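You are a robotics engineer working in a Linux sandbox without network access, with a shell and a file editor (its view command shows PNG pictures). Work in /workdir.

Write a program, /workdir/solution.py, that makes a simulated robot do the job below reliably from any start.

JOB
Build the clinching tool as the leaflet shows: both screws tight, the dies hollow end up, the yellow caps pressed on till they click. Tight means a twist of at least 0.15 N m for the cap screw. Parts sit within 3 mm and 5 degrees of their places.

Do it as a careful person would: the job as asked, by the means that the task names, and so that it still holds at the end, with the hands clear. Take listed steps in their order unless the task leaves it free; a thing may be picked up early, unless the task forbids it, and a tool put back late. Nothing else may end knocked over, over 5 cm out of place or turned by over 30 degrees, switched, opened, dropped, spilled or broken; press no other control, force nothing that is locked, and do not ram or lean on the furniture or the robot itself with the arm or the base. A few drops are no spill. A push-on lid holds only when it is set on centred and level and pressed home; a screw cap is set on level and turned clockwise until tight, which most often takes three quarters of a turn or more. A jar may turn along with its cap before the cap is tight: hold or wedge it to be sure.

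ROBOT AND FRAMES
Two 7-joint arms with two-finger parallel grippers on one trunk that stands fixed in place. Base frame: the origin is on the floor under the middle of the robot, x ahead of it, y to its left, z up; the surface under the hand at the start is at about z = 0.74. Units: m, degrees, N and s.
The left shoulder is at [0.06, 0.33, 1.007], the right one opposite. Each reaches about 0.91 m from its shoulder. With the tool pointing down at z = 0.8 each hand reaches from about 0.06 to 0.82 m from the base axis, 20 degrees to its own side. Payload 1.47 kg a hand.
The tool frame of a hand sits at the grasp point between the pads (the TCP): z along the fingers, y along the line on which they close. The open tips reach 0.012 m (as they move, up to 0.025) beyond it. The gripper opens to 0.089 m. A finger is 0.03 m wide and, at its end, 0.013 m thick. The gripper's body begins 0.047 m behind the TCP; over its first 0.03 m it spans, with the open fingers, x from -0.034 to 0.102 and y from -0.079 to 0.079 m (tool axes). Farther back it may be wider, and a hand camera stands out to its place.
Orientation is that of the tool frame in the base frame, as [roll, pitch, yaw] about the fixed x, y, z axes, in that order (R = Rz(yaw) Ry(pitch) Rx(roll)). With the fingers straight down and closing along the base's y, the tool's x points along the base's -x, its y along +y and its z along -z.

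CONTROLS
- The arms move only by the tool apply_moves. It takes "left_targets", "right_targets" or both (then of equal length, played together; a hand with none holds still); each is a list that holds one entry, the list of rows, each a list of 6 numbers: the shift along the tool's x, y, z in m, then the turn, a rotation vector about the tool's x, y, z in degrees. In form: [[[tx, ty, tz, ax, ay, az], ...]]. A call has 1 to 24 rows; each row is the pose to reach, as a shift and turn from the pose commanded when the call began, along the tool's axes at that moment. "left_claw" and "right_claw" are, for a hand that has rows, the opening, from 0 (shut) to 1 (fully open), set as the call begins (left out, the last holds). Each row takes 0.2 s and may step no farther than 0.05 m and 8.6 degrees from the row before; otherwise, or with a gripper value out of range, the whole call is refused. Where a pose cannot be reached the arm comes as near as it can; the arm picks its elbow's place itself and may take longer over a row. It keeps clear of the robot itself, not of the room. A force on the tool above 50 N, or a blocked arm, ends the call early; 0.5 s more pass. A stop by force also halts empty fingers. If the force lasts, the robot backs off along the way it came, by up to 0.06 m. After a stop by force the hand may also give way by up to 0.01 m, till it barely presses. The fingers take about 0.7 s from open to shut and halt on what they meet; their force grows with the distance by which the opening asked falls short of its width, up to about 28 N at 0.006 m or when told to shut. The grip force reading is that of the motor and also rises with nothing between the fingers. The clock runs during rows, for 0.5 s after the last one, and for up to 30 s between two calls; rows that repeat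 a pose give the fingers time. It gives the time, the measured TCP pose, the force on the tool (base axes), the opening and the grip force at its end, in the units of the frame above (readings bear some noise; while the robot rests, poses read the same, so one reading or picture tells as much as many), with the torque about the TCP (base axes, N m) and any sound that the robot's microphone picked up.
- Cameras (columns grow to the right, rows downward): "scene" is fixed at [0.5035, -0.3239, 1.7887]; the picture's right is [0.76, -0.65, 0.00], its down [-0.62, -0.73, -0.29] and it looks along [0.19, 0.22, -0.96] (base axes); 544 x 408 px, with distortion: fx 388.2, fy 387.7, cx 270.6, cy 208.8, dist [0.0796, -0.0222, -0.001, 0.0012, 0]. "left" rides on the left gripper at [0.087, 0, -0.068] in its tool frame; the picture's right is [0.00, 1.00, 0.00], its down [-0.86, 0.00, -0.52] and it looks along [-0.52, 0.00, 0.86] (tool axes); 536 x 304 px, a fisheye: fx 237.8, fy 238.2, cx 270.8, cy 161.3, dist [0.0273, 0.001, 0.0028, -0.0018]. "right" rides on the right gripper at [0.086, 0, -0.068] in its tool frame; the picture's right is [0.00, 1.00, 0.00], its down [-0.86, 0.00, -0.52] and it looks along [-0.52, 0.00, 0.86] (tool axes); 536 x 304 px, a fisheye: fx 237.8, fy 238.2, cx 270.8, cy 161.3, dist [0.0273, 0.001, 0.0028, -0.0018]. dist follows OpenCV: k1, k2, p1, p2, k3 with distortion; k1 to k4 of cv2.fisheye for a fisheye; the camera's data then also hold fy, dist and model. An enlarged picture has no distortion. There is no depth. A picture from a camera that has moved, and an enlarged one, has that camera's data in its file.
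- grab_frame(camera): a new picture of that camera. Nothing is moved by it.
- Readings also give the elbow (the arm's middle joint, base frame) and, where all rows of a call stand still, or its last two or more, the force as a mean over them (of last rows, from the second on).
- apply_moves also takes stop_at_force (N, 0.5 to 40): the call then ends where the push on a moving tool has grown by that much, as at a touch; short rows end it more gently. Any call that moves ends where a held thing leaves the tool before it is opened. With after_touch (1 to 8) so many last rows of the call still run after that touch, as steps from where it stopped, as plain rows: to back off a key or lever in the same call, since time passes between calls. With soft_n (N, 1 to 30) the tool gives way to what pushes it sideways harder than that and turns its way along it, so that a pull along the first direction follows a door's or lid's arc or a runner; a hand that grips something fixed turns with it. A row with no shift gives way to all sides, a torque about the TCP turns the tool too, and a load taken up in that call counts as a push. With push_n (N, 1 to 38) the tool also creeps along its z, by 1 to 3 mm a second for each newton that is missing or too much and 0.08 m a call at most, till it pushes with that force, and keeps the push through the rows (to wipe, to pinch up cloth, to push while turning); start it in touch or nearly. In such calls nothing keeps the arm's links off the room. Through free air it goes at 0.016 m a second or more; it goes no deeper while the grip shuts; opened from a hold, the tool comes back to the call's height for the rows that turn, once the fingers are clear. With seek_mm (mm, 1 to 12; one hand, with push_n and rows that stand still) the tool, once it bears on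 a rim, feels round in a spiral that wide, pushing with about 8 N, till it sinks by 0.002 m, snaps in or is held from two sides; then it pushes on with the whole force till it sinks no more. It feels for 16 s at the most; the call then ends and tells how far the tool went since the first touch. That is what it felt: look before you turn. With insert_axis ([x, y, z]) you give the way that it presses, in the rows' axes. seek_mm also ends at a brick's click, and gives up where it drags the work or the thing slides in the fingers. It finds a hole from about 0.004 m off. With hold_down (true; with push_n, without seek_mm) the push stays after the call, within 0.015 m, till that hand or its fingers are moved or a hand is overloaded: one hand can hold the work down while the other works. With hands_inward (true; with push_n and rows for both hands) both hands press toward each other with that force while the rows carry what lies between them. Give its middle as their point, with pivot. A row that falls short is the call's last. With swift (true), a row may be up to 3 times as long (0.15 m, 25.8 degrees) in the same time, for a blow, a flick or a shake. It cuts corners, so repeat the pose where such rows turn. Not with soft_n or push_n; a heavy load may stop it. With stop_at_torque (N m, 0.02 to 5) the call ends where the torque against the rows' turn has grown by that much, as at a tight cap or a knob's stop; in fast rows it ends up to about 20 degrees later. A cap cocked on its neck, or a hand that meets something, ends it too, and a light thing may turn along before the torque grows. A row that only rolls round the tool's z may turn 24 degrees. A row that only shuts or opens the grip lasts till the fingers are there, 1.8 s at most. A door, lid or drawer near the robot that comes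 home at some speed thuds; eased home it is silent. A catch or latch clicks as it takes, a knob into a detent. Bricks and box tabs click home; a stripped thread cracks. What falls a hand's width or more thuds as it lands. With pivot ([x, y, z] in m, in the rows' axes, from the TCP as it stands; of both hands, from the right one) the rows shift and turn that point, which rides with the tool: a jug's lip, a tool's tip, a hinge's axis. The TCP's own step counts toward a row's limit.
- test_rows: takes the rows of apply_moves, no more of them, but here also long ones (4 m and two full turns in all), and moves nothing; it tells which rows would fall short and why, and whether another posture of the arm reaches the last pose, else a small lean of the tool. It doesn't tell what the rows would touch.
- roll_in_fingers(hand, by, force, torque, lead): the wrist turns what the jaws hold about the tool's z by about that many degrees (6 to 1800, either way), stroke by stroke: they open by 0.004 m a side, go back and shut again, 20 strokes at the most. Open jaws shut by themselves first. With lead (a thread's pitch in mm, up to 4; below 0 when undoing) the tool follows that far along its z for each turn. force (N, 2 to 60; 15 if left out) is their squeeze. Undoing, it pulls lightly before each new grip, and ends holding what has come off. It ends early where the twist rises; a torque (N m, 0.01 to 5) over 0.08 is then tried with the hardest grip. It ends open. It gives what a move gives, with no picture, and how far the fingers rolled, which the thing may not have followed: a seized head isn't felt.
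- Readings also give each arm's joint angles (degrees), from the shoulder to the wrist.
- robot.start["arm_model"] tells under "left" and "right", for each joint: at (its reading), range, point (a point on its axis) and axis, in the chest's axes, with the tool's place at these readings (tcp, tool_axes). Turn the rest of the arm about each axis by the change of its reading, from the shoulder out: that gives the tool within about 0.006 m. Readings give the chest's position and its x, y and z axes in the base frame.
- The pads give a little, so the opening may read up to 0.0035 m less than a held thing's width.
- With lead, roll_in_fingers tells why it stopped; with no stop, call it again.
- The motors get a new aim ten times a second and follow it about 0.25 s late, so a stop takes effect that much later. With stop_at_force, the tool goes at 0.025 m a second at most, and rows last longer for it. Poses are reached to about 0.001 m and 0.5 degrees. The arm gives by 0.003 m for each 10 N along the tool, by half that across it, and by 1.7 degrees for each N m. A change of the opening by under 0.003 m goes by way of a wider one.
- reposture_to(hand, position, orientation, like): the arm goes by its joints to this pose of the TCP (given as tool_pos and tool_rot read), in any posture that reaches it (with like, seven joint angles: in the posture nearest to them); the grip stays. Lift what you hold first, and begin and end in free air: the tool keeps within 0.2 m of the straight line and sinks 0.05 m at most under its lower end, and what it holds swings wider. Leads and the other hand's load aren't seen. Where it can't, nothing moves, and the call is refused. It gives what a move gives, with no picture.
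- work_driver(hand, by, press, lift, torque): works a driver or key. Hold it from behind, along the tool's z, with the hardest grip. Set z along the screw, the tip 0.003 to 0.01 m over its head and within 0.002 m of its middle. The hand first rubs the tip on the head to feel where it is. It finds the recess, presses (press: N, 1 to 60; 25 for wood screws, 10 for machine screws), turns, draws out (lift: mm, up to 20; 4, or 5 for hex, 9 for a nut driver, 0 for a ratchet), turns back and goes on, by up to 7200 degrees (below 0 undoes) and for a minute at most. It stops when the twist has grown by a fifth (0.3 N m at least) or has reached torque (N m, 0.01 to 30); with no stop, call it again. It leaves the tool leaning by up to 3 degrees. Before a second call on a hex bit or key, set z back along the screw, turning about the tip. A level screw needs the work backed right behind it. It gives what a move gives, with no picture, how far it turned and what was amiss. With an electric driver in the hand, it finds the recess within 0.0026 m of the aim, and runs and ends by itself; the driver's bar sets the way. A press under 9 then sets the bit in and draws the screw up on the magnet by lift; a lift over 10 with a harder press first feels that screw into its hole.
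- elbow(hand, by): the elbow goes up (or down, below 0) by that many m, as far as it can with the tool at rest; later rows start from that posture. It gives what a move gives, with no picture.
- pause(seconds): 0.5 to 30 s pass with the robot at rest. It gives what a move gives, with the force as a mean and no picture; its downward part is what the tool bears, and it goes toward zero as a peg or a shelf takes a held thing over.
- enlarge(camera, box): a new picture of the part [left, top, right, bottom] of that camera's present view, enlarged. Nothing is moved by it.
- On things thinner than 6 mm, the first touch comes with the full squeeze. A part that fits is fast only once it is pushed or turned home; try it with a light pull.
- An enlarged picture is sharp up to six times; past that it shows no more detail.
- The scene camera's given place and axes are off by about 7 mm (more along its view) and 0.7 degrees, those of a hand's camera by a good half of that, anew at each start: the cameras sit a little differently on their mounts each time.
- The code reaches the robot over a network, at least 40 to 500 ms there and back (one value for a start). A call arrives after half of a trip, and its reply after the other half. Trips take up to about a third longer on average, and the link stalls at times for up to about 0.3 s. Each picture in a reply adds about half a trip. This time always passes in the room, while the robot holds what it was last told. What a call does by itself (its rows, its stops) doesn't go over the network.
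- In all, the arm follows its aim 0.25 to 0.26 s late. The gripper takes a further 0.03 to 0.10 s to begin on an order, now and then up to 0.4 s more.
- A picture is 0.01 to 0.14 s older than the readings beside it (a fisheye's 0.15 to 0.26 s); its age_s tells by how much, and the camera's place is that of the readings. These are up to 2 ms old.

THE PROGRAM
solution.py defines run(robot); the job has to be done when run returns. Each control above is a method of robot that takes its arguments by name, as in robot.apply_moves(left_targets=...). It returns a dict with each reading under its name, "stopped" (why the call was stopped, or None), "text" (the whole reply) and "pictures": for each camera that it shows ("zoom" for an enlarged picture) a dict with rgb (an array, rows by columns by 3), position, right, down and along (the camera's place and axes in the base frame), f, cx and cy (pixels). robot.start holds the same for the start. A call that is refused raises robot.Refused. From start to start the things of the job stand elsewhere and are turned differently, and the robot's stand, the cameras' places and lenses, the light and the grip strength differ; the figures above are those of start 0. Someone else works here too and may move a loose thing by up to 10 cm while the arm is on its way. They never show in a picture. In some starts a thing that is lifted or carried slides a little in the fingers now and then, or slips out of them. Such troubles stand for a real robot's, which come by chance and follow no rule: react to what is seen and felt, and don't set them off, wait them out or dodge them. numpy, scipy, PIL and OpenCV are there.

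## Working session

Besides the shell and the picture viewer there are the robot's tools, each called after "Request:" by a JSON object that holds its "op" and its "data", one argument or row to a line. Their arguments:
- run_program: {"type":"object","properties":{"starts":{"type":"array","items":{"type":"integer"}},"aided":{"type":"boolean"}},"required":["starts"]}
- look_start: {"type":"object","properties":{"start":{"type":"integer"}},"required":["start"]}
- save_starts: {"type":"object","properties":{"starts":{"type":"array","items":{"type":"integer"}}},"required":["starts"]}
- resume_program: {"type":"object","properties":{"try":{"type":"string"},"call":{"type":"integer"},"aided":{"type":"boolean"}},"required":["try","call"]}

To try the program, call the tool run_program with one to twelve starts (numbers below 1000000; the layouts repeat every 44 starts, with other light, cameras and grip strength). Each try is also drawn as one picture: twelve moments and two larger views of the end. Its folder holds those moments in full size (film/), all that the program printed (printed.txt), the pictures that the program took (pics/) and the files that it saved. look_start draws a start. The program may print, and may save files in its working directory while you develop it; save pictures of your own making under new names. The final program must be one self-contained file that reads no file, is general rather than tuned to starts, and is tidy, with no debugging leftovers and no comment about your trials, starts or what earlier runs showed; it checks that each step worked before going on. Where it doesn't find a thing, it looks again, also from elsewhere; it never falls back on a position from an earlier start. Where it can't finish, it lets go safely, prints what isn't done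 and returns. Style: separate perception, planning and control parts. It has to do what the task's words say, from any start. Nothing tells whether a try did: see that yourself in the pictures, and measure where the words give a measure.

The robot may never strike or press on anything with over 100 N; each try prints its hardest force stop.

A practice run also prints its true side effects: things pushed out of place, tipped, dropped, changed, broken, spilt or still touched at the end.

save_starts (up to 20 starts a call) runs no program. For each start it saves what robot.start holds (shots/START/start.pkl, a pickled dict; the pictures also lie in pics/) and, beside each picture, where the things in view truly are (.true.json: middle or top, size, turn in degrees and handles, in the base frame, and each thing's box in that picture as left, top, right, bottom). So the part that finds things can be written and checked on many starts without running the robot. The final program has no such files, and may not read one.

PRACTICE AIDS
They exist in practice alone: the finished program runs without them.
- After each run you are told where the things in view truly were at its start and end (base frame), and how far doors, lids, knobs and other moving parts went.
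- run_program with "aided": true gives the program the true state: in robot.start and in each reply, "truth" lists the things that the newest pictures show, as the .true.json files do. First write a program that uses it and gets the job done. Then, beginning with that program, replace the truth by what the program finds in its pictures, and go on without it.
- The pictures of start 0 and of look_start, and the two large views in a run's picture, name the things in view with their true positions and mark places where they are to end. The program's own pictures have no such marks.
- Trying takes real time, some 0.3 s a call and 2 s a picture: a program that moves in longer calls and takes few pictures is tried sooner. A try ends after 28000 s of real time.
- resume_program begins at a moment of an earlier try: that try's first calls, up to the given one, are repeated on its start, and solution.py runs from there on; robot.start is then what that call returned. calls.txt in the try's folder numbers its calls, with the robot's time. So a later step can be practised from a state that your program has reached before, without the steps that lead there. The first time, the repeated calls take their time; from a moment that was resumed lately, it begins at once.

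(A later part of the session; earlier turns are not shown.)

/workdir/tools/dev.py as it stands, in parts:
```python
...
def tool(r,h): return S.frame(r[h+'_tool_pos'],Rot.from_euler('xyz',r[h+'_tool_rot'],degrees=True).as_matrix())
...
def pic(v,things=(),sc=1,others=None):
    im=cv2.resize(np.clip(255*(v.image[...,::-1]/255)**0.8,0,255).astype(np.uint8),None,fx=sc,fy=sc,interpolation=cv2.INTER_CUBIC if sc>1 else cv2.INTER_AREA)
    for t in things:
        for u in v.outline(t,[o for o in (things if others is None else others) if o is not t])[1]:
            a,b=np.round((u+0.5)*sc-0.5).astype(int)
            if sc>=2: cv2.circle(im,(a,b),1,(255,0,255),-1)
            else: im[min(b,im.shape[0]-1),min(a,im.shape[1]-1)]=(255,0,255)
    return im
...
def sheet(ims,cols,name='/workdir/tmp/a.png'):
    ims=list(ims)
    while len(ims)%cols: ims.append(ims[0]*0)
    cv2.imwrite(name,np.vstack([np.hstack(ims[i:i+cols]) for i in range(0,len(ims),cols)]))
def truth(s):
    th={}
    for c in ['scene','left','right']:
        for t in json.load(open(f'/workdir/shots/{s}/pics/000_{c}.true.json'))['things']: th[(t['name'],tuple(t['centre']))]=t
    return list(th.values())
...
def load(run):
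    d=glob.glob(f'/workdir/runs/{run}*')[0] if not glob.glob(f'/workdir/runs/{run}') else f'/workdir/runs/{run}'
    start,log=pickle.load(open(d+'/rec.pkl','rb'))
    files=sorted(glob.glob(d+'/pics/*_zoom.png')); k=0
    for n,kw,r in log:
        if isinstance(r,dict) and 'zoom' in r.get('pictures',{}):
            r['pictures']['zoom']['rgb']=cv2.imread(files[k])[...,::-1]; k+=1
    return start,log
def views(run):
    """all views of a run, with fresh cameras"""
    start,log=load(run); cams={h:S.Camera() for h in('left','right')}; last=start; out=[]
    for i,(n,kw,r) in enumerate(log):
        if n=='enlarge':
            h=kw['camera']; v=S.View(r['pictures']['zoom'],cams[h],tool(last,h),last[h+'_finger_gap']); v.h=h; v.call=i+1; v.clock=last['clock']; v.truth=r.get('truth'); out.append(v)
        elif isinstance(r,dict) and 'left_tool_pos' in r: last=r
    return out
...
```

```bash
cd /workdir; for s in 2 12; do echo == $s; cut -c1-150 runs/021_start$s/trace.txt | grep -v "track\|fit_in_hand" | head -90; done
```

```text
== 2
   8    14 discover leaflet [ 0.9728 -0.0246  0.8728] T0 q0.77 [3.1s]
   8    14 discover base [0.6212 0.052  0.7555] T0 q0.84 [3.6s]
  76   124 discover rack [0.7205 0.3589 0.749 ] T0 q0.80 [8.5s]
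  76   124 discover rest none [5.0s]
  76   124 discover hex key [ 0.5899 -0.3322  0.8089] T2 q0.68 
  76   124 discover spring [ 0.4449 -0.0672  0.762 ] T0 q0.84 [4.6s]
  76   124 take_stock 17 things [174.3s]
  86   169 discover hex key [ 0.5903 -0.3328  0.8074] T1 q0.68 
  97   190 discover spring [ 0.445  -0.0664  0.762 ] T0 q0.60 [11.4s]
  97   190 plan_move die block L c3.4 seat w40 b16 lean0/0 spin82/-64 
 118   243 lower short -1.0 calls 3 F[ 1.17 -0.27 -2.27]  
 122   248 find_on_seat die block q0.93 d(-0.7 0.7 -1.0)mm (0.1 -0.1 0.0)deg 
 122   248 plan_move cap screw L c2.8 seat w13 b6 lean10/10 spin9/-0 
 141   279 lower short -1.5 calls 3 F[-1.23  1.02  2.82]  
 145   284 find_on_seat cap screw q0.84 d(-0.0 -0.1 -2.6)mm (0.0 -0.0 0.0)deg 
 155   300 find_on_seat cap screw q0.83 d(0.6 -0.3 -0.7)mm (0.2 0.4 -0.0)deg 
 155   300 plan_move cap screw L c3.0 seat w13 b6 lean10/10 spin-6/-8 
 174   332 lower short -3.3 calls 3 F[ 0.07 -0.03  0.14]  
 178   336 find_on_seat cap screw q0.81 d(-0.1 -0.2 -3.6)mm (0.1 -0.1 0.0)deg 
 188   352 find_on_seat cap screw q0.79 d(0.6 -0.4 -0.5)mm (0.3 0.3 -0.0)deg 
 231   427 find_on_seat cap screw q0.79 d(0.4 -0.0 -5.4)mm (0.0 0.2 -0.0)deg 
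 231   427 run_down calls 43 
 265   490 find_on_seat cap screw q0.86 d(-0.1 0.1 -5.2)mm (-0.1 -0.0 0.0)deg 
 265   490 run_down calls 34 
 265   490 plan_key hex key R c0.7 seat w18 b26 lean9/9 spin-95/-95 [6.1s]
 290   548 stroke False calls 12 peak 0.01 
 300   568 stroke False calls 10 peak 0.02 
 317   595 stroke True calls 17 peak 0.36 
 326   613 stroke True calls 9 peak 0.38 
 338   631 lower short 48.1 calls 3 F[ 0.  -0.4 -0.2]  
 349   644 lower short 48.2 calls 3 F[-0.2  0.7 -0.9]  
 350   656 feel d(-1.4 2.4 -46.1)mm (-0.4 -0.4 -0.3)deg 
 353   659 lower short 2.1 calls 3 F[ 0.6 -0.7 -0.1]  
 357   664 plan_move die L c2.2 seat w16 b6 lean0/0 spin-8/-62 
 376   699 lower short 0.4 calls 3 F[-2.92  0.55  6.21]  
 380   703 find_on_seat die q0.88 d(-0.3 0.0 -0.2)mm (-0.0 -0.2 0.0)deg 
 380   703 plan_move die L c7.4 seat w16 b5 lean40/40 spin-13/-82 [6.8s]
 401   742 lower short 0.5 calls 3 F[-0.23  0.9   4.51]  
 405   747 find_on_seat die q0.96 d(0.5 -0.0 -0.3)mm (0.0 0.2 0.0)deg 
 405   747 plan_move pillar L c0.7 seat w16 b37 lean10/10 spin11/3 
 430   788 lower short -4.4 calls 7 F[-3.45  4.01 13.86]  
 434   793 find_on_seat pillar q0.82 d(0.0 0.0 -0.2)mm (-0.3 -0.2 -0.0)deg 
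 434   793 plan_move pillar L c0.4 seat w16 b36 lean0/0 spin-1/-11 [3.1s]
 452   826 lower short 0.3 calls 3 F[-0.75  1.89  3.95]  
 456   831 find_on_seat pillar q0.81 d(-0.2 -0.3 0.9)mm (-0.1 -0.2 0.0)deg 
 456   831 plan_move spring R c0.6 seat w31 b20 lean0/0 spin11/2 [5.1s]
 483   883 lower short -0.5 calls 4 F[-1.01 -0.95  5.84]  
 487   888 find_on_seat spring q0.68 d(0.2 -0.2 -3.5)mm (0.1 0.1 -0.0)deg 
 499   908 find_on_seat spring q0.57 d(0.0 -0.6 1.9)mm (0.0 -0.3 -0.0)deg 
 499   908 plan_move spring L c0.8 seat w31 b20 lean0/0 spin28/19 [4.3s]
 525   963 lower short -0.6 calls 4 F[-0.9   1.25  6.62]  
 529   967 find_on_seat spring q0.84 d(-0.0 -0.0 0.7)mm (-0.1 0.2 -0.0)deg 
 529   967 plan_move punch plate R c0.9 seat w22 b20 lean10/10 spin32/-5 
 549  1008 lower short -1.5 calls 3 F[-0.45 -0.43 -1.72]  
 553  1013 find_on_seat punch plate q0.77 d(-0.0 -0.2 0.7)mm (-0.1 -0.0 -0.2)deg 
 553  1013 plan_move yellow cap R c1.8 seat w26 b10 lean10/10 spin-19/2 
 571  1040 lower short 0.3 calls 3 F[-1.   -0.91  5.23] snap 
 575  1044 find_on_seat yellow cap q0.89 d(0.1 -0.2 -0.4)mm (-0.1 0.3 -0.0)deg 
 575  1044 plan_move yellow cap L c2.6 seat w26 b10 lean20/20 spin-9/-13 
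 597  1086 lower short -0.1 calls 3 F[-2.97  0.4   2.27] snap 
 601  1090 find_on_seat yellow cap q0.88 d(0.1 0.2 -0.7)mm (0.1 0.2 -0.0)deg 
 611  1106 find_on_seat punch plate q0.84 d(-0.1 0.0 -0.4)mm (0.0 -0.1 -0.3)deg 
 611  1106 find_on_seat yellow cap q0.90 d(0.2 -0.1 -0.5)mm (0.0 0.2 -0.0)deg 
 611  1106 find_on_seat yellow cap q0.89 d(-0.2 0.4 -0.0)mm (-0.1 0.1 0.0)deg 
== 12
   8    16 discover leaflet [0.817  0.1481 0.8728] T0 q0.70 [6.5s]
   8    16 discover base [0.4216 0.1017 0.7555] T0 q0.77 [3.6s]
  79   157 discover hex key [ 0.3893 -0.2811  0.8084] T2 q0.67 
  79   157 discover yellow cap [ 0.3768 -0.1765  0.7498] T0 q0.81 [4.3s]
  79   157 take_stock 18 things [181.6s]
  91   211 discover hex key [ 0.3899 -0.2818  0.8078] T1 q0.71 
  93   216 can_follow NO 
 109   251 discover yellow cap [ 0.377  -0.1768  0.7497] T0 q0.91 [3.1s]
 109   251 plan_move die block L c1.3 seat w40 b12 lean0/0 spin25/-57 
 129   294 lower short -0.2 calls 3 F[-0.1 -0.5 -5.6]  
 133   299 find_on_seat die block q0.95 d(-0.1 -0.1 -0.1)mm (0.1 0.0 -0.1)deg 
 133   299 plan_move cap screw L c1.8 seat w13 b7 lean0/0 spin14/7 
 150   336 lower short -0.5 calls 3 F[-2.54  1.06  4.7 ]  
 154   341 find_on_seat cap screw q0.72 d(0.1 0.1 -1.3)mm (-0.1 0.0 -0.0)deg 
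 154   341 plan_move cap screw L c2.8 seat w13 b6 lean10/10 spin26/-2 
 169   376 lower short -1.7 calls 3 F[-1.34  0.4   2.85]  
 173   382 find_on_seat cap screw q0.82 d(0.0 0.0 -0.4)mm (-0.0 -0.0 -0.0)deg 
 207   457 find_on_seat cap screw q0.81 d(-0.0 -0.0 -5.1)mm (0.0 0.0 -0.0)deg 
 207   457 run_down calls 34 
 208   457 can_follow NO 
 208   457 run_down calls 1 
 208   457 plan_key hex key R c-1.6 seat w18 b30 lean1/1 spin83/83 [7.7s]
 232   525 stroke True calls 12 peak 0.34 
 241   556 stroke False calls 9 peak 0.06 
 251   593 stroke False calls 10 peak 0.03 
 263   632 stroke False calls 12 peak 0.03 
 273   668 stroke False calls 10 peak 0.03 
 283   705 stroke False calls 10 peak 0.03 
 293   742 stroke False calls 10 peak 0.04 
 314   790 stroke True calls 21 peak 0.39 
 325   812 lower short 0.6 calls 3 F[-0.4 -0.7  0.1]  
 329   818 plan_move die L c2.2 seat w16 b6 lean0/0 spin11/-56 
 349   862 lower short 0.7 calls 3 F[-2.37  1.39  7.11]  
 353   868 find_on_seat die q0.87 d(0.3 0.0 0.2)mm (-0.0 0.2 0.0)deg 
 353   868 plan_move die L c2.2 seat w16 b6 lean0/0 spin-4/-59 
 370   904 lower short 0.7 calls 3 F[-2.29  1.58  6.87]  
 374   910 find_on_seat die q0.95 d(0.3 0.0 0.2)mm (-0.0 0.1 -0.0)deg 
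 374   910 plan_move pillar L c0.4 seat w16 b32 lean0/0 spin-13/11 [4.6s]
 390   946 lower short -0.2 calls 3 F[-1.36  1.79  3.9 ]  
 394   953 find_on_seat pillar q0.81 d(-0.1 -0.1 -0.3)mm (-0.2 -0.3 -0.0)deg 
 394   953 plan_move pillar R c0.6 seat w16 b36 lean0/0 spin-11/5 [4.0s]
 414  1004 lower short -0.8 calls 3 F[-0.35 -0.99  1.46]  
 418  1011 find_on_seat pillar q0.84 d(-0.1 0.0 -0.2)mm (0.3 -0.0 0.0)deg 
 418  1011 plan_move spring R c0.6 seat w31 b20 lean0/0 spin-8/16 [4.7s]
 437  1055 lower short -0.9 calls 4 F[-0.41 -0.51  2.55]  
 441  1060 find_on_seat spring q0.84 d(0.0 0.0 -2.5)mm (0.0 0.2 0.0)deg 
 453  1085 find_on_seat spring q0.79 d(0.3 0.5 -1.4)mm (0.1 0.2 -0.0)deg 
 453  1085 plan_move spring L c0.6 seat w31 b20 lean0/0 spin-2/22 [5.0s]
 475  1144 lower short -0.4 calls 4 F[-0.7 -0.6  0.1]  
 479  1149 find_on_seat spring q0.77 d(0.0 -0.5 -2.4)mm (0.1 -0.1 0.0)deg 
 489  1169 find_on_seat spring q0.82 d(0.8 -0.6 -0.2)mm (-0.1 0.1 -0.0)deg 
 489  1169 plan_move punch plate R c1.3 seat w22 b20 lean15/10 spin39/-47 [3.8s]
 507  1214 lower short -1.0 calls 3 F[-0.48 -1.75  5.14]  
 511  1219 find_on_seat punch plate q0.85 d(0.0 -0.1 -1.1)mm (-0.0 0.2 0.2)deg 
 511  1219 plan_move yellow cap L c0.9 seat w26 b13 lean0/0 spin-1/11 
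 532  1265 lower short 0.2 calls 3 F[-2.03  2.12  5.88] snap 
 536  1270 find_on_seat yellow cap q0.93 d(0.2 0.3 0.0)mm (0.1 0.3 0.0)deg 
 536  1270 plan_move yellow cap R c1.9 seat w26 b10 lean10/10 spin51/-81 
 556  1317 lower short 0.0 calls 3 F[-0.57 -2.19  2.57] snap 
 560  1322 find_on_seat yellow cap q0.88 d(-0.0 -0.1 -0.3)mm (0.1 0.3 0.0)deg 
 571  1343 find_on_seat punch plate q0.83 d(0.3 0.2 -0.8)mm (0.0 0.2 0.2)deg 
 571  1343 find_on_seat yellow cap q0.86 d(0.1 -0.2 -0.2)mm (0.0 0.2 -0.0)deg 
 571  1343 find_on_seat yellow cap q0.88 d(0.3 0.2 -0.4)mm (0.0 0.2 0.0)deg 
```

```bash
cd /workdir; ls runs/021_start0 runs/021_start0/film | head -40; cut -c1-150 runs/021_start0/trace.txt | head -120
```

```text
runs/021_start0:
calls.txt
film
film.png
pics
printed.txt
rec.pkl
solution.py
trace.txt

runs/021_start0/film:
00_0s.png
01_98s.png
02_182s.png
03_380s.png
04_723s.png
05_1099s.png
06_1363s.png
07_1865s.png
08_2551s.png
09_3309s.png
10_3668s.png
11_4079s.png
   8    14 discover leaflet [ 1.1169 -0.1691  0.8728] T0 q0.49 [3.9s]
   8    14 discover base [ 0.7234 -0.1524  0.7555] T0 q0.68 [4.0s]
  12    27 discover leaflet [ 1.1167 -0.1694  0.8728] T0 q0.70 [7.4s]
  12    27 discover base [ 0.7233 -0.155   0.7555] T0 q0.74 [4.3s]
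  81   142 track leaflet True q0.85 d(-8.0 11.5 -0.0)mm (0.0 0.0 -0.1)deg 
  81   142 discover hex key [ 0.691  -0.5427  0.8168] T10 q0.51 [16.2s]
  81   142 discover pillar [0.6    0.2718 0.792 ] T0 q0.89 [6.1s]
  81   142 discover yellow cap [ 0.5877 -0.5015  0.7497] T0 q0.84 [3.9s]
  81   142 take_stock 18 things [188.4s]
  91   188 discover hex key [ 0.6898 -0.5317  0.808 ] T2 q0.72 
 104   214 discover pillar [0.5999 0.2718 0.792 ] T0 q0.79 
 116   238 discover yellow cap [ 0.5881 -0.5018  0.7498] T0 q0.88 
 116   238 plan_move die block L c8.8 stage[0.67 0.14] T0 w40 b21 lean0/0 spin77/62 [5.1s]
 123   259 track die block True q0.93 d(0.4 0.0 -0.0)mm (0.0 0.0 0.0)deg 
 131   274 fit_in_hand q0.92 d(-0.0 -0.0 -0.1)mm (0.1 -0.1 0.1)deg 
 138   284 track die block True q0.91 d(-0.2 -0.1 0.0)mm (-0.0 -0.0 -0.1)deg 
 138   284 plan_move die block R c4.9 seat w40 b12 lean20/20 spin9/82 
 146   301 track die block True q0.84 d(-0.5 0.5 -0.0)mm (0.0 0.0 0.0)deg 
 154   317 fit_in_hand q0.89 d(0.1 -0.0 -0.4)mm (-0.0 0.0 0.1)deg 
 162   328 lower short 0.4 calls 3 F[0.78 0.63 1.56]  
 166   333 find_on_seat die block q0.93 d(0.1 0.4 -0.3)mm (-0.2 0.1 -0.0)deg 
 166   333 plan_move cap screw R c4.6 seat w13 b6 lean30/30 spin7/-17 
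 171   340 track cap screw True q0.81 d(0.3 -0.0 -0.0)mm (0.0 0.0 -0.0)deg 
 179   355 fit_in_hand q0.78 d(0.4 -0.1 -0.3)mm (-0.0 0.5 0.0)deg 
 186   365 lower short -0.6 calls 3 F[-1.44 -0.55  2.82]  
 190   370 find_on_seat cap screw q0.74 d(0.1 -0.4 -0.2)mm (0.2 0.0 0.0)deg 
 190   370 plan_move cap screw L c6.8 seat w13 b7 lean40/40 spin-15/6 [4.0s]
 198   392 track cap screw True q0.98 d(-0.0 -0.2 -0.0)mm (-0.0 0.0 -0.0)deg 
 206   408 fit_in_hand q0.88 d(-0.6 0.0 -0.2)mm (0.0 -0.9 -0.0)deg 
 213   418 lower short -2.1 calls 3 F[-0.02 -0.1  -0.02]  
 217   422 find_on_seat cap screw q0.90 d(-0.0 -0.3 -1.5)mm (0.2 0.0 -0.0)deg 
 259   508 find_on_seat cap screw none 
 259   508 run_down calls 42 
 260   508 can_follow NO 
 260   508 run_down calls 1 
 260   508 plan_key hex key R c1.0 seat w18 b23 lean8/8 spin-76/-76 [3.1s]
 264   518 track hex key True q0.76 d(-0.1 -0.2 0.2)mm (-0.5 0.0 0.0)deg 
 273   536 fit_in_hand q0.77 d(4.8 -0.1 -1.5)mm (0.1 2.3 -0.2)deg 
 275   538 fit_in_hand q0.70 d(0.3 -0.0 0.1)mm (-0.0 0.1 0.1)deg 
 284   555 stroke True calls 14 peak 0.34 
 286   558 fit_in_hand q0.78 d(-0.2 -0.0 -0.2)mm (-0.0 -0.1 -0.2)deg 
 296   578 stroke False calls 12 peak 0.03 
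 299   584 fit_in_hand q0.72 d(-0.1 0.0 -0.1)mm (-0.0 -0.0 0.0)deg 
 306   600 stroke False calls 10 peak 0.04 
 309   606 fit_in_hand q0.78 d(-0.1 0.0 0.1)mm (-0.0 -0.0 0.0)deg 
 315   621 stroke False calls 9 peak 0.03 
 318   627 fit_in_hand q0.74 d(0.1 0.0 0.2)mm (-0.0 0.0 0.1)deg 
 326   645 stroke False calls 11 peak 0.04 
 329   651 fit_in_hand q0.76 d(-0.3 0.0 -0.4)mm (-0.0 -0.1 -0.0)deg 
 336   667 stroke False calls 10 peak 0.04 
 339   673 fit_in_hand q0.73 d(-0.1 0.1 -0.0)mm (-0.0 -0.0 0.0)deg 
 346   690 stroke False calls 10 peak 0.03 
 349   696 fit_in_hand q0.74 d(0.1 0.1 0.4)mm (0.0 0.1 -0.0)deg 
 356   712 stroke False calls 10 peak 0.02 
 359   718 fit_in_hand q0.78 d(-0.0 -0.0 -0.2)mm (-0.0 -0.0 -0.0)deg 
 369   737 stroke False calls 13 peak 0.02 
 372   743 fit_in_hand q0.77 d(-0.2 0.1 -0.1)mm (-0.0 -0.1 0.0)deg 
 378   758 stroke False calls 9 peak 0.03 
 381   764 fit_in_hand q0.75 d(-0.1 0.1 0.3)mm (0.0 -0.0 0.0)deg 
 391   784 stroke False calls 13 peak 0.01 
 394   790 fit_in_hand q0.79 d(0.5 0.1 -0.1)mm (-0.0 0.3 0.0)deg 
 401   806 stroke False calls 10 peak 0.01 
 404   812 fit_in_hand q0.77 d(-0.1 0.0 -0.1)mm (-0.0 -0.0 -0.1)deg 
 414   832 stroke False calls 13 peak 0.00 
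 414   832 TROUBLE a screw does not come tight
 418   840 fit_in_hand q0.72 d(-0.6 0.0 -0.4)mm (0.0 -0.3 0.2)deg 
 425   850 lower short 47.2 calls 3 F[-0.1  0.7  0.4]  
 428   854 fit_in_hand q0.73 d(-1.4 0.0 -1.2)mm (0.0 -2.3 -0.1)deg 
 432   863 lower short 2.4 calls 3 F[ 0.   0.3 -0.4]  
 435   868 recover done 
 445   882 discover hex key [ 0.6901 -0.5299  0.8083] T1 q0.75 
 445   882 plan_key hex key R c0.8 seat w18 b26 lean10/10 spin-77/-77 
 449   891 track hex key True q0.73 d(-0.1 -0.3 0.1)mm (-0.1 0.2 0.1)deg 
 457   908 fit_in_hand q0.59 d(3.5 -0.1 -0.2)mm (-0.0 1.6 -0.1)deg 
 459   911 fit_in_hand q0.61 d(0.1 -0.0 -0.4)mm (0.0 -0.0 -0.0)deg 
 469   931 stroke False calls 15 peak 0.02 
 472   937 fit_in_hand q0.62 d(0.5 -0.0 -0.3)mm (0.0 0.2 -0.1)deg 
 482   958 stroke False calls 13 peak 0.03 
 485   964 fit_in_hand q0.72 d(-0.1 0.1 -0.1)mm (0.0 -0.1 0.1)deg 
 495   984 stroke False calls 13 peak 0.03 
 498   990 fit_in_hand q0.61 d(-1.1 -0.0 -1.1)mm (0.0 -2.1 -0.1)deg 
 504  1006 stroke False calls 9 peak 0.03 
 507  1012 fit_in_hand q0.66 d(-1.8 0.0 -1.6)mm (0.0 -1.0 -0.1)deg 
 514  1029 stroke False calls 10 peak 0.02 
 517  1035 fit_in_hand q0.66 d(-4.8 0.0 -0.4)mm (0.0 0.6 0.1)deg 
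 519  1037 fit_in_hand q0.68 d(-0.2 0.0 -0.3)mm (0.0 -0.1 -0.0)deg 
 525  1053 stroke False calls 11 peak 0.02 
 528  1060 fit_in_hand q0.69 d(3.7 0.1 3.3)mm (-0.1 2.0 0.3)deg 
 530  1062 fit_in_hand q0.62 d(-9.5 0.0 -4.9)mm (0.0 -4.9 -0.2)deg 
 532  1064 fit_in_hand q0.67 d(10.5 0.0 6.1)mm (-0.1 5.4 0.2)deg 
 548  1094 stroke True calls 23 peak 0.40 
 550  1099 fit_in_hand q0.70 d(-1.7 0.1 -2.8)mm (-0.0 -1.0 -0.0)deg 
 552  1101 fit_in_hand q0.76 d(-2.6 -0.1 -1.8)mm (-0.0 -1.3 -0.0)deg 
 554  1103 fit_in_hand q0.73 d(-10.4 0.1 -3.6)mm (0.1 -5.4 -0.2)deg 
 560  1111 lower short 49.2 calls 3 F[ 0.6 -0.7  0.3]  
 563  1116 fit_in_hand q0.76 d(4.4 0.0 1.9)mm (-0.1 2.4 0.2)deg 
 565  1117 fit_in_hand q0.74 d(-0.2 0.0 -0.4)mm (0.0 -0.1 0.0)deg 
 571  1125 lower short 49.2 calls 3 F[-0.8  0.   0. ]  
 572  1142 feel d(-2.7 0.7 -0.4)mm (-1.0 -0.3 0.2)deg 
 575  1146 lower short 49.2 calls 3 F[-0.5  0.1  0.5]  
 578  1150 fit_in_hand q0.74 d(-0.7 0.0 -0.7)mm (0.0 -0.4 -0.0)deg 
 586  1160 lower short 49.7 calls 3 F[ 0.1  0.7 -0.2]  
 587  1177 feel d(0.6 2.8 -0.3)mm (-0.4 0.8 -0.4)deg 
 590  1181 lower short 49.6 calls 3 F[0.4 0.2 1.1]  
 591  1183 TROUBLE the hex key does not go in
 594  1187 fit_in_hand q0.71 d(0.7 -0.0 0.3)mm (0.0 0.4 -0.1)deg 
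 599  1194 lower short 49.3 calls 3 F[ 0.8 -0.5  0.1]  
 602  1198 fit_in_hand q0.74 d(0.9 0.0 0.9)mm (0.0 0.5 0.0)deg 
 610  1208 lower short 48.9 calls 3 F[-1.  -0.1  0.5]  
 611  1226 feel d(-0.9 2.0 -0.1)mm (0.2 -0.0 -0.7)deg 
 614  1229 lower short 48.7 calls 3 F[ 0.3 -0.6  1.2]  
 617  1234 fit_in_hand q0.71 d(0.5 0.0 0.6)mm (0.0 0.3 0.0)deg 
 621  1239 lower short 48.2 calls 3 F[-0.1 -0.1 -0.1]  
 622  1256 feel d(-1.0 3.1 0.0)mm (-0.5 0.3 -0.5)deg 
 625  1260 lower short 48.4 calls 3 F[-0.2  0.3  0.5]  
 630  1268 recover done 
 639  1281 discover hex key [ 0.6891 -0.3684  0.8108] T177 q0.76 [6.4s]
 639  1281 plan_move hex key INF 
 639  1281 plan_move yellow cap R c5.1 stage[ 0.61 -0.36] T0 w26 b13 lean0/0 spin4/33 [6.2s]
 643  1299 track yellow cap True q0.93 d(0.8 -0.2 -0.0)mm (0.0 0.0 0.0)deg 
```

```bash
cd /workdir; cat > tmp/k1.py <<'E'
exec(open('/workdir/tools/dev.py').read())
V=views('021_start0')
sel=[v for v in V if v.call in (264,273,286,457,517,530,554,565,578)]
print([v.call for v in sel])
for v in sel:
    k=[t for t in v.truth if 'hex' in t['name']]; 
    print(v.call,v.image.shape,k[0] if k else None, v.tool[:3,3])
print([t for t in V[-1].truth][:3])
sheet([cv2.resize(pic(v),(520,390)) for v in sel],3)
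E
OMP_NUM_THREADS=1 python3 tmp/k1.py
```

```text
[264, 273, 286, 457, 517, 530, 554, 565, 578]
264 (536, 536, 3) {'name': 't-handle hex key', 'centre': [0.69, -0.532, 0.811], 'size': [0.084, 0.018, 0.134], 'yaw': -90.0, 'tilt': 1, 'foot_top_z': [0.743, 0.879]} [ 0.6915 -0.5196  0.9331]
273 (536, 536, 3) {'name': 't-handle hex key', 'centre': [0.719, -0.112, 0.88], 'size': [0.084, 0.018, 0.134], 'yaw': 60.0, 'tilt': 0, 'foot_top_z': [0.813, 0.947]} [ 0.7122 -0.1245  0.9442]
286 (536, 536, 3) {'name': 't-handle hex key', 'centre': [0.718, -0.189, 0.878], 'size': [0.084, 0.018, 0.134], 'yaw': 60.0, 'tilt': 3, 'foot_top_z': [0.809, 0.947]} [ 0.7122 -0.1993  0.9425]
457 (536, 536, 3) {'name': 't-handle hex key', 'centre': [0.719, -0.191, 0.881], 'size': [0.084, 0.018, 0.134], 'yaw': 60.0, 'tilt': 0, 'foot_top_z': [0.814, 0.948]} [ 0.7118 -0.2027  0.9488]
517 (536, 536, 3) {'name': 't-handle hex key', 'centre': [0.719, -0.192, 0.878], 'size': [0.084, 0.018, 0.134], 'yaw': 60.0, 'tilt': 2, 'foot_top_z': [0.81, 0.946]} [ 0.7115 -0.2046  0.9456]
530 (536, 536, 3) {'name': 't-handle hex key', 'centre': [0.721, -0.189, 0.88], 'size': [0.084, 0.018, 0.134], 'yaw': 60.0, 'tilt': 1, 'foot_top_z': [0.813, 0.948]} [ 0.7151 -0.1996  0.9482]
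554 (536, 536, 3) {'name': 't-handle hex key', 'centre': [0.688, -0.533, 0.87], 'size': [0.084, 0.018, 0.134], 'yaw': -90.0, 'tilt': 1, 'foot_top_z': [0.802, 0.937]} [ 0.6877 -0.5185  0.9371]
565 (536, 536, 3) {'name': 't-handle hex key', 'centre': [0.69, -0.537, 0.87], 'size': [0.084, 0.018, 0.134], 'yaw': -90.0, 'tilt': 4, 'foot_top_z': [0.8, 0.939]} [ 0.6896 -0.5195  0.9366]
578 (536, 536, 3) {'name': 't-handle hex key', 'centre': [0.689, -0.535, 0.869], 'size': [0.084, 0.018, 0.134], 'yaw': -90.0, 'tilt': 4, 'foot_top_z': [0.799, 0.939]} [ 0.6889 -0.517   0.9353]
[{'name': 'die block', 'centre': [0.72, -0.15, 0.774], 'size': [0.108, 0.04, 0.018], 'yaw': -90.0, 'tilt': 0, 'foot_top_z': [0.765, 0.783]}, {'name': 'clinch die', 'centre': [0.575, 0.173, 0.755], 'size': [0.016, 0.016, 0.03], 'yaw': -177.0, 'tilt': 0, 'foot_top_z': [0.74, 0.77]}, {'name': 'guide pillar', 'centre': [0.598, 0.07, 0.792], 'size': [0.032, 0.032, 0.104], 'yaw': 39.0, 'tilt': 0, 'foot_top_z': [0.74, 0.844]}]
```

View /workdir/tmp/a.png

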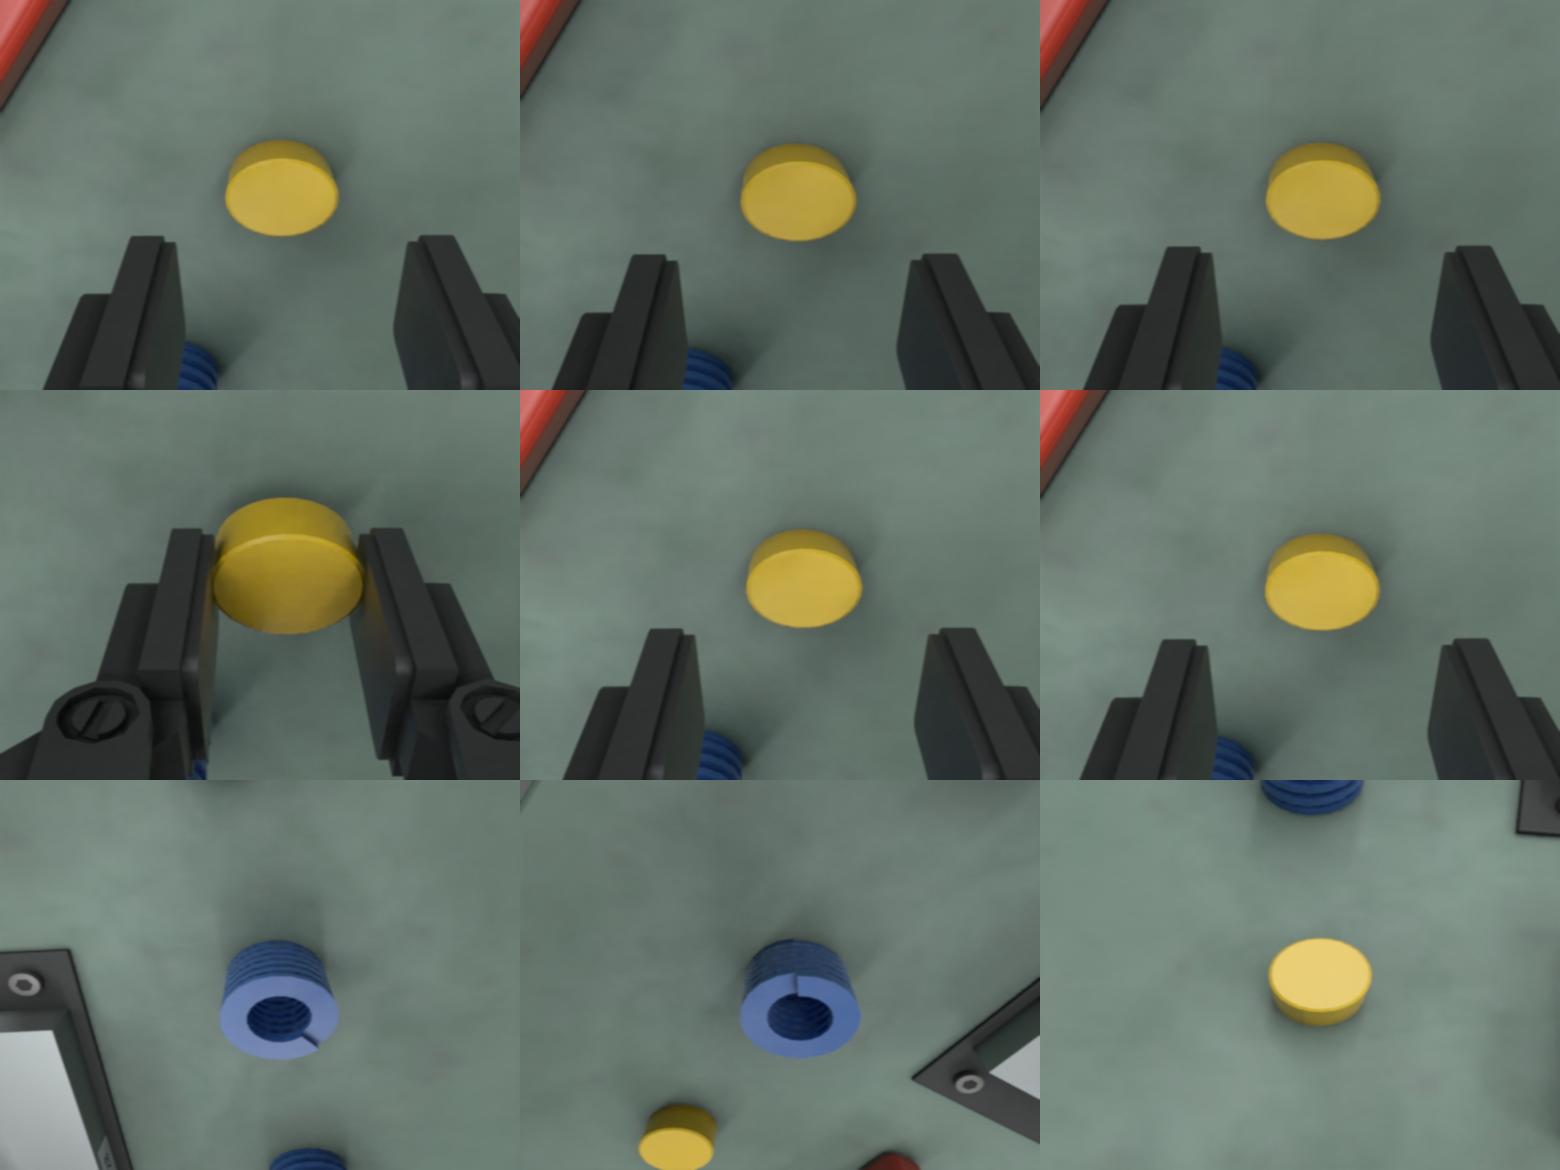

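```bash
cd /workdir; ls runs/021_start0/pics | head -4; sed -i "s|files=sorted(glob.glob(d+'/pics/\*_zoom.png'))|files=sorted(glob.glob(d+'/pics/*_zoom.png'),key=lambda f:int(f.split('/')[-1].split('_')[0]))|" tools/dev.py; sed -i 's/^print(\[t for t in V.*//; s/^    print(v.call.*//' tmp/k1.py; OMP_NUM_THREADS=1 python3 tmp/k1.py
```

```text
000_left.json
000_left.png
000_right.json
000_right.png
[264, 273, 286, 457, 517, 530, 554, 565, 578]
```

View /workdir/tmp/a.png

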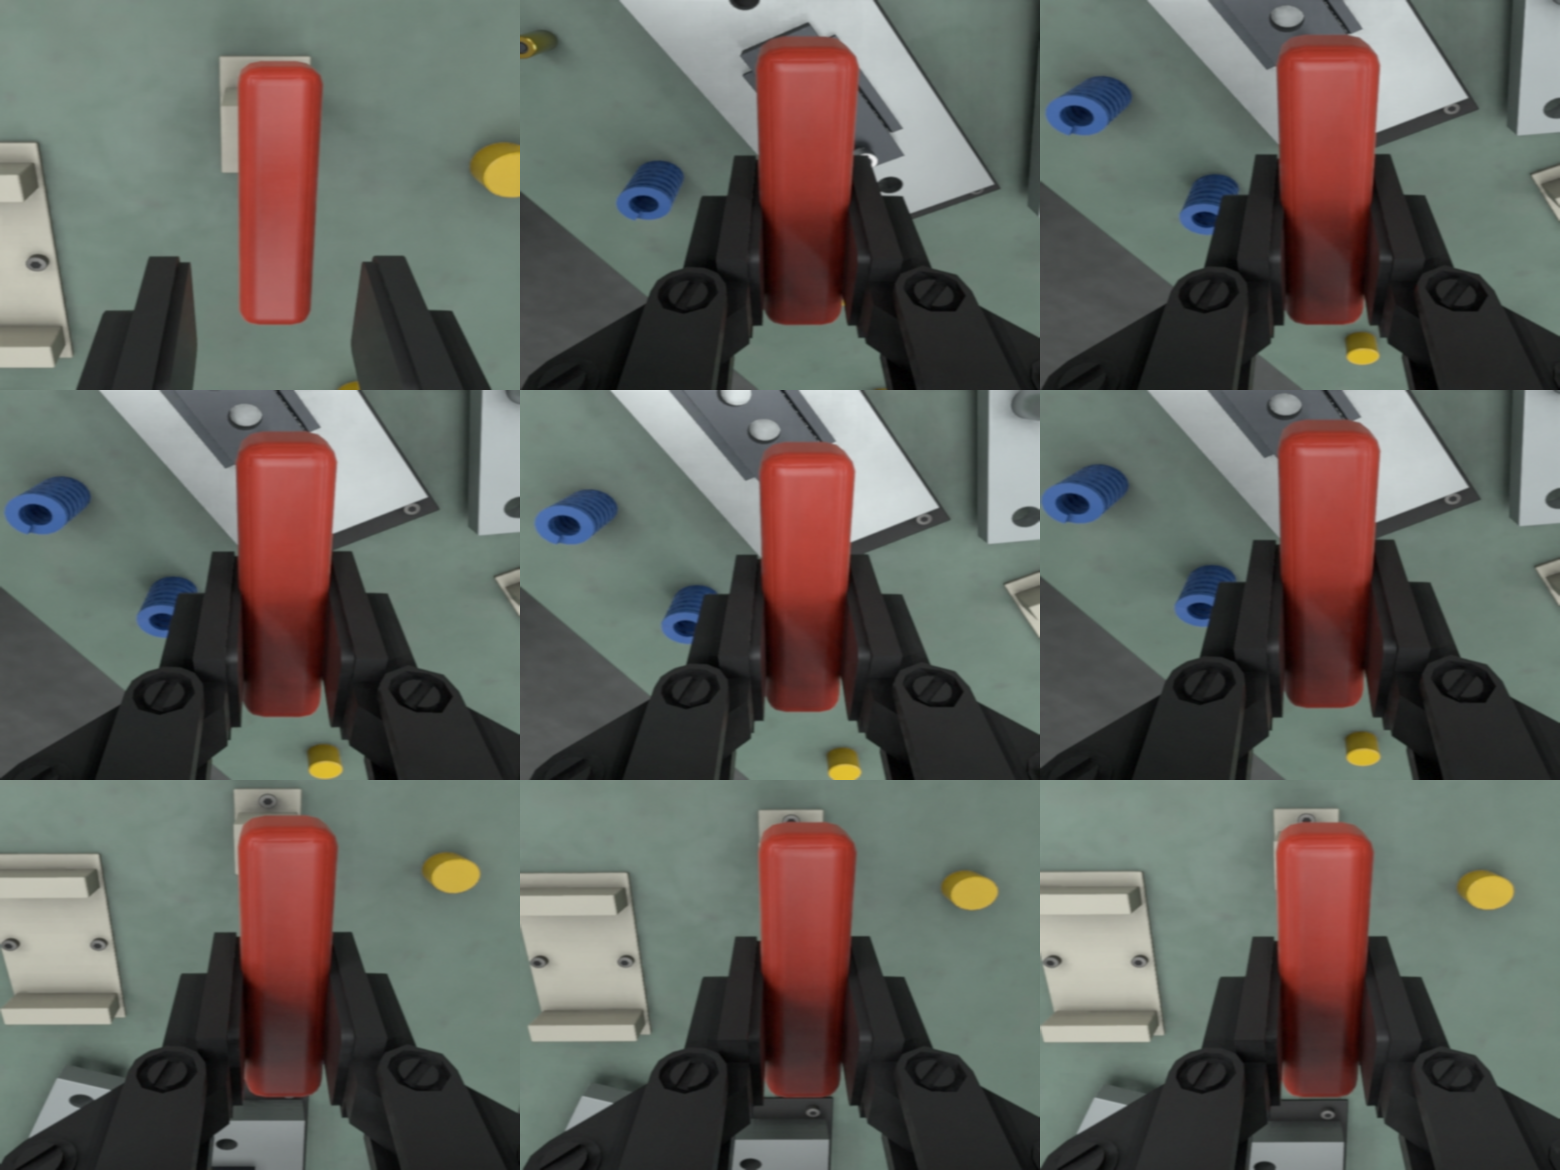

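```bash
cd /workdir; cat > tmp/k2.py <<'E'
exec(open('/workdir/tools/dev.py').read())
for run,c in (('021_start0',260),('021_start12',208)):
    L=load(run); st,log=L
    for i in range(c-7,c+1):
        n,kw,r=log[i-1]
        if n=='test_rows': print(r['text'][:900]); print(np.round(list(kw.values())[0][0],3))
        elif 'left_joint angles' in r: print(i,n,r['left_joint angles'],r['right_joint angles'],r['left_tool_rot'],r['right_tool_rot'])
print([ (j['range']) if isinstance(j,dict) else j for j in st['arm_model']['right']['range']])
E
OMP_NUM_THREADS=1 python3 tmp/k2.py
```

```text
253 apply_moves [-34.5, -21.4, -0.1, 117.5, 0.0, 78.8, -0.5] [6.8, 59.2, 23.1, 55.5, -21.1, 68.8, -111.3] [-180.0, -5.0, 34.0] [180.0, -0.1, 138.4]
254 apply_moves [-34.5, -21.4, -0.1, 117.5, 0.0, 78.8, -0.5] [6.8, 59.3, 23.0, 55.4, -21.1, 68.9, -111.3] [-180.0, -5.0, 34.0] [-179.9, -0.1, 138.4]
255 apply_moves [-34.4, -21.4, -0.1, 117.6, 0.0, 78.8, -0.5] [27.1, 57.9, -16.9, 56.6, 15.5, 67.2, 113.1] [-180.0, -5.0, 34.0] [-179.9, 0.2, -101.2]
256 apply_moves [-34.4, -21.4, -0.1, 117.5, 0.0, 78.8, -0.5] [27.1, 57.9, -16.8, 56.6, 15.5, 67.2, 113.0] [-180.0, -5.0, 34.0] [-179.9, 0.2, -101.1]
257 apply_moves [-34.4, -21.4, -0.1, 117.5, 0.0, 78.8, -0.5] [27.1, 57.9, -16.8, 56.6, 15.5, 67.2, 113.0] [-180.0, -5.0, 34.0] [-179.9, 0.2, -101.1]
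258 apply_moves [-34.4, -21.4, -0.1, 117.5, 0.0, 78.8, -0.5] [26.7, 56.1, -17.1, 53.3, 14.9, 72.2, 113.5] [-180.0, -5.0, 34.0] [-179.9, 0.2, -101.1]
right hand would fall short: row 18, 19, 20, 21, 22, 23, 24 (row 18: joint 7 at its end (1 is at the shoulder); short by 0.001 m and 92.0 degrees; another posture of the arm reaches the last pose)
[[   0.       0.       0.       0.      -0.       0.   ]
 [   0.003   -0.001    0.001   -0.003    0.007   -7.519]
 [   0.008   -0.002    0.002   -0.012    0.019  -22.556]
 [   0.01    -0.002    0.002   -0.017    0.024  -30.075]
 [   0.015   -0.004    0.003   -0.031    0.032  -45.113]
 [   0.018   -0.004    0.004   -0.039    0.035  -52.632]
 [   0.02    -0.005    0.004   -0.048    0.037  -60.15 ]
 [   0.025   -0.006    0.006   -0.067    0.039  -75.188]
 [   0.028   -0.006    0.006   -0.078    0.038  -82.707]
 [   0.033   -0.007    0.007   -0.101    0.033  -97.744]
 [   0.035   -0.008    0.008   -0.113    0.029 -105.263]
 [   0.038   -0.008    0.008   -0.126    0.023 -112.782]
 [   0.043   -0.009    0.009   -0.153    0.006 -127.819]
 [   0.045   -0.009    0.01    -0.166   -0.005 -135.338]
 [   0.048   -0.01     0.011   -0.18    -0.017 -142.857]
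 [   0.053   -0.011    0.012   -0.207   -0.05  -157.894]
 [   0.055   -0.011    0.012   -0.221   -0.069 -165.413]
 [   0.06    -0.012    0.013    0.245    0.116  179.549]
 [   0.063   -0.012    0.014    0.237    0.133  172.03 ]
 [   0.065   -0.013    0.015    0.227    0.149  164.511]
 [   0.07    -0.013    0.016    0.206    0.18   149.474]
 [   0.073   -0.014    0.016    0.193    0.194  141.955]
 [   0.078   -0.014    0.017    0.166    0.221  126.917]
 [   0.078   -0.014    0.017    0.166    0.221  126.917]]
201 apply_moves [24.3, 3.7, 3.6, 141.5, -0.4, 34.7, 120.6] [-33.8, -21.3, -0.4, 117.4, -0.4, 78.9, -0.2] [179.9, 0.0, 92.3] [179.8, -4.9, -34.0]
202 apply_moves [24.3, 3.7, 3.6, 141.4, -0.4, 34.7, 120.3] [-33.8, -21.3, -0.4, 117.4, -0.4, 78.9, -0.2] [179.9, 0.1, 92.1] [179.8, -4.9, -34.0]
203 apply_moves [13.0, 4.1, 14.8, 141.3, -2.1, 34.9, -112.2] [-33.8, -21.3, -0.4, 117.4, -0.4, 78.9, -0.2] [179.9, 0.1, -141.7] [179.8, -4.9, -34.0]
204 apply_moves [13.0, 4.1, 14.7, 141.2, -2.0, 34.9, -112.2] [-33.8, -21.3, -0.4, 117.4, -0.4, 78.9, -0.2] [179.9, 0.1, -141.6] [179.8, -4.9, -34.0]
205 apply_moves [13.0, 4.1, 14.7, 141.2, -2.0, 34.9, -112.2] [-33.8, -21.3, -0.4, 117.4, -0.4, 78.9, -0.2] [179.9, 0.1, -141.6] [179.8, -4.9, -34.0]
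206 apply_moves [13.0, -1.4, 15.0, 139.3, 0.4, 42.2, -113.9] [-33.8, -21.3, -0.4, 117.4, -0.4, 78.9, -0.2] [179.9, 0.1, -141.6] [179.8, -4.9, -34.0]
left hand would fall short: row 20, 21, 22, 23, 24 (row 20: joint 7 at its end (1 is at the shoulder); short by 0.001 m and 45.0 degrees; another posture of the arm reaches the last pose)
[[  -0.       0.       0.      -0.      -0.       0.   ]
 [   0.001   -0.002   -0.014    0.004    0.003   -7.49 ]
 [   0.004   -0.006   -0.014    0.01     0.011  -22.469]
 [   0.006   -0.008   -0.014    0.012    0.015  -29.959]
 [   0.007   -0.011   -0.014    0.013    0.02   -37.448]
 [   0.01    -0.015   -0.014    0.015    0.031  -52.428]
 [   0.012   -0.017   -0.014    0.015    0.037  -59.917]
 [   0.013   -0.019   -0.014    0.014    0.043  -67.407]
 [   0.016   -0.023   -0.014    0.009    0.056  -82.386]
 [   0.018   -0.025   -0.014    0.006    0.063  -89.876]
 [   0.02    -0.027   -0.014    0.002    0.07   -97.366]
 [   0.023   -0.031    0.01    -0.01     0.083 -112.345]
 [   0.025   -0.033    0.011   -0.017    0.09  -119.835]
 [   0.028   -0.038    0.012   -0.035    0.103 -134.814]
 [   0.03    -0.04     0.013   -0.046    0.109 -142.304]
 [   0.031   -0.042    0.013   -0.058    0.114 -149.794]
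 [   0.035   -0.046    0.015   -0.087    0.124 -164.773]
 [   0.037   -0.048    0.015   -0.103    0.127 -172.263]
 [   0.039   -0.05     0.016   -0.122    0.13  -179.752]
 [   0.042   -0.054    0.017    0.139   -0.112  165.268]
 [   0.044   -0.056    0.018    0.147   -0.102  157.779]
 [   0.046   -0.057    0.019    0.154   -0.092  150.289]
 [   0.05    -0.061    0.02     0.167   -0.07   135.31 ]
 [   0.05    -0.061    0.02     0.167   -0.07   135.31 ]]
[[-175.0, 175.0], [-116.0, 118.0], [-175.0, 175.0], [-3.0, 181.0], [-175.0, 175.0], [-95.0, 178.0], [-175.0, 175.0]]
```

```bash
cd /workdir; ls shots; cat tmp/t4.py; python3 - <<'E'
exec(open('/workdir/tools/dev.py').read())
for t in truth(14): print(t)
E
```

```text
0
1
10
11
12
13
14
15
16
17
18
19
2
3
4
5
6
7
8
9
exec(open('/workdir/tools/dev.py').read())
import os
K={k.name:k for k in (*S.KINDS,S.BASE,S.LEAFLET)}
def desc(m,R):
    if not np.isfinite(m.cost): return 'INF'
    pl=m.goal@m.grasp.tools
    return '%s c%.1f %s w%.0f b%.0f lean%.0f/%.0f spin%.0f/%.0f'%('LR'[m.arm],m.cost,'seat' if m.seated else 'stage%s T%.0f'%(S.origin(m.goal)[:2].round(2),S.tilt(m.goal)),m.grasp.widths*1000,m.grasp.bearings*1000,S.angle(S.z_axis(m.pick),-S.UP),S.angle(S.z_axis(pl),-S.UP),R[m.arm].wrist(m.pick)[1],R[m.arm].wrist(pl)[1])
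for run in sys.argv[1:]:
    f=f'tmp/things_{run}.pkl'
    if not os.path.exists(f):
        V,b,base=cached(run); b.complete(V[2:22]); pickle.dump([(t.kind.name,t.pose) for t in b.things],open(f,'wb'))
    b=S.Bench(pickle.load(open(f'tmp/cal_{run}.pkl','rb'))[2]); b.things=[S.Thing(K[n],p) for n,p in pickle.load(open(f,'rb'))]; base=b.all(S.BASE)[0]
    R=[S.Reach(np.array([0.06,s*0.33,1.007])) for s in(1,-1)]
    print(run)
    for t in b.things:
        cloud=S.mapped(S.inverse(base.pose)@t.pose,t.kind.shape.cloud)
        if t.loose and (np.all(abs(cloud[:,:2])<S.BASE_SLAB.half[:2]-0.003,1)&(cloud[:,2]>0.022)).any():
            t0=time.time(); m=S.plan_move(R,b,t); print('  clear',t.kind.name,desc(m,R),'%.1fs'%(time.time()-t0)); t.pose=m.goal
    for st in S.STEPS:
        for x in st.xs:
            seat=base.pose@S.frame((x,0,st.height)); t=min([t for t in b.all(st.kind) if t.loose],key=lambda t:np.linalg.norm(t.centre-S.origin(seat)))
            out=''
            for k in range(4):
                t0=time.time(); m=S.plan_move(R,b,t,seat,st.slack); out+=desc(m,R)+' %.1fs; '%(time.time()-t0)
                if not np.isfinite(m.cost): break
                t.pose=m.goal
                if m.seated: break
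            print('  ',st.kind.name[-6:],out); t.pose=seat; t.fitted=True
        if st.kind is S.SCREW:
            t0=time.time(); m=S.plan_key(R,b,b.all(S.KEY)[0],[S.mapped(t.pose,0.032*S.UP) for t in b.all(S.SCREW)]); print('   key',desc(m,R),'%.1fs'%(time.time()-t0))
{'name': 'die block', 'centre': [0.73, 0.37, 0.749], 'size': [0.108, 0.04, 0.018], 'yaw': -148.0, 'tilt': 0, 'foot_top_z': [0.74, 0.758], 'box': [466, 201, 483, 233]}
{'name': 'clinch die', 'centre': [0.284, 0.328, 0.755], 'size': [0.016, 0.016, 0.03], 'yaw': 116.0, 'tilt': 0, 'foot_top_z': [0.74, 0.77], 'box': [522, 63, 537, 78]}
{'name': 'guide pillar', 'centre': [0.615, 0.488, 0.792], 'size': [0.032, 0.032, 0.104], 'yaw': -86.0, 'tilt': 0, 'foot_top_z': [0.74, 0.844], 'box': [508, 179, 535, 211]}
{'name': 'die spring', 'centre': [0.477, -0.276, 0.762], 'size': [0.031, 0.031, 0.044], 'yaw': 143.0, 'tilt': 0, 'foot_top_z': [0.74, 0.784], 'box': [251, 125, 271, 154]}
{'name': 'clinch die', 'centre': [0.511, 0.225, 0.755], 'size': [0.016, 0.016, 0.03], 'yaw': 163.0, 'tilt': 0, 'foot_top_z': [0.74, 0.77], 'box': [471, 150, 482, 162]}
{'name': 'guide pillar', 'centre': [0.655, 0.28, 0.792], 'size': [0.032, 0.032, 0.104], 'yaw': -4.0, 'tilt': 0, 'foot_top_z': [0.74, 0.844], 'box': [460, 194, 490, 231]}
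{'name': 'die spring', 'centre': [0.332, -0.05, 0.762], 'size': [0.031, 0.031, 0.044], 'yaw': 32.0, 'tilt': 0, 'foot_top_z': [0.74, 0.784], 'box': [385, 49, 418, 75]}
{'name': 'punch plate', 'centre': [0.493, -0.179, 0.76], 'size': [0.208, 0.044, 0.06], 'yaw': 3.0, 'tilt': 111, 'foot_top_z': [0.729, 0.792], 'box': [297, 85, 334, 202]}
{'name': 'cap screw', 'centre': [0.372, 0.247, 0.756], 'size': [0.013, 0.013, 0.032], 'yaw': -7.0, 'tilt': 0, 'foot_top_z': [0.74, 0.772], 'box': [496, 97, 509, 108]}
{'name': 'stop cap', 'centre': [0.412, -0.286, 0.75], 'size': [0.026, 0.026, 0.02], 'yaw': -140.0, 'tilt': 0, 'foot_top_z': [0.74, 0.76], 'box': [246, 91, 262, 110]}
{'name': 'cap screw', 'centre': [0.346, 0.351, 0.756], 'size': [0.013, 0.013, 0.032], 'yaw': -178.0, 'tilt': 0, 'foot_top_z': [0.74, 0.772], 'box': [521, 93, 534, 103]}
{'name': 'stop cap', 'centre': [0.323, -0.309, 0.75], 'size': [0.026, 0.026, 0.02], 'yaw': -98.0, 'tilt': 0, 'foot_top_z': [0.74, 0.76], 'box': [228, 37, 247, 54]}
{'name': 't-handle hex key', 'centre': [0.44, -0.382, 0.811], 'size': [0.084, 0.018, 0.134], 'yaw': -90.0, 'tilt': 1, 'foot_top_z': [0.743, 0.879], 'box': [144, 124, 208, 160]}
{'name': 'leaflet', 'centre': [0.74, 0.024, 0.873], 'size': [0.42, 0.193, 0.265], 'yaw': -87.0, 'tilt': 0, 'foot_top_z': [0.74, 1.005], 'box': [295, 190, 500, 349]}
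```

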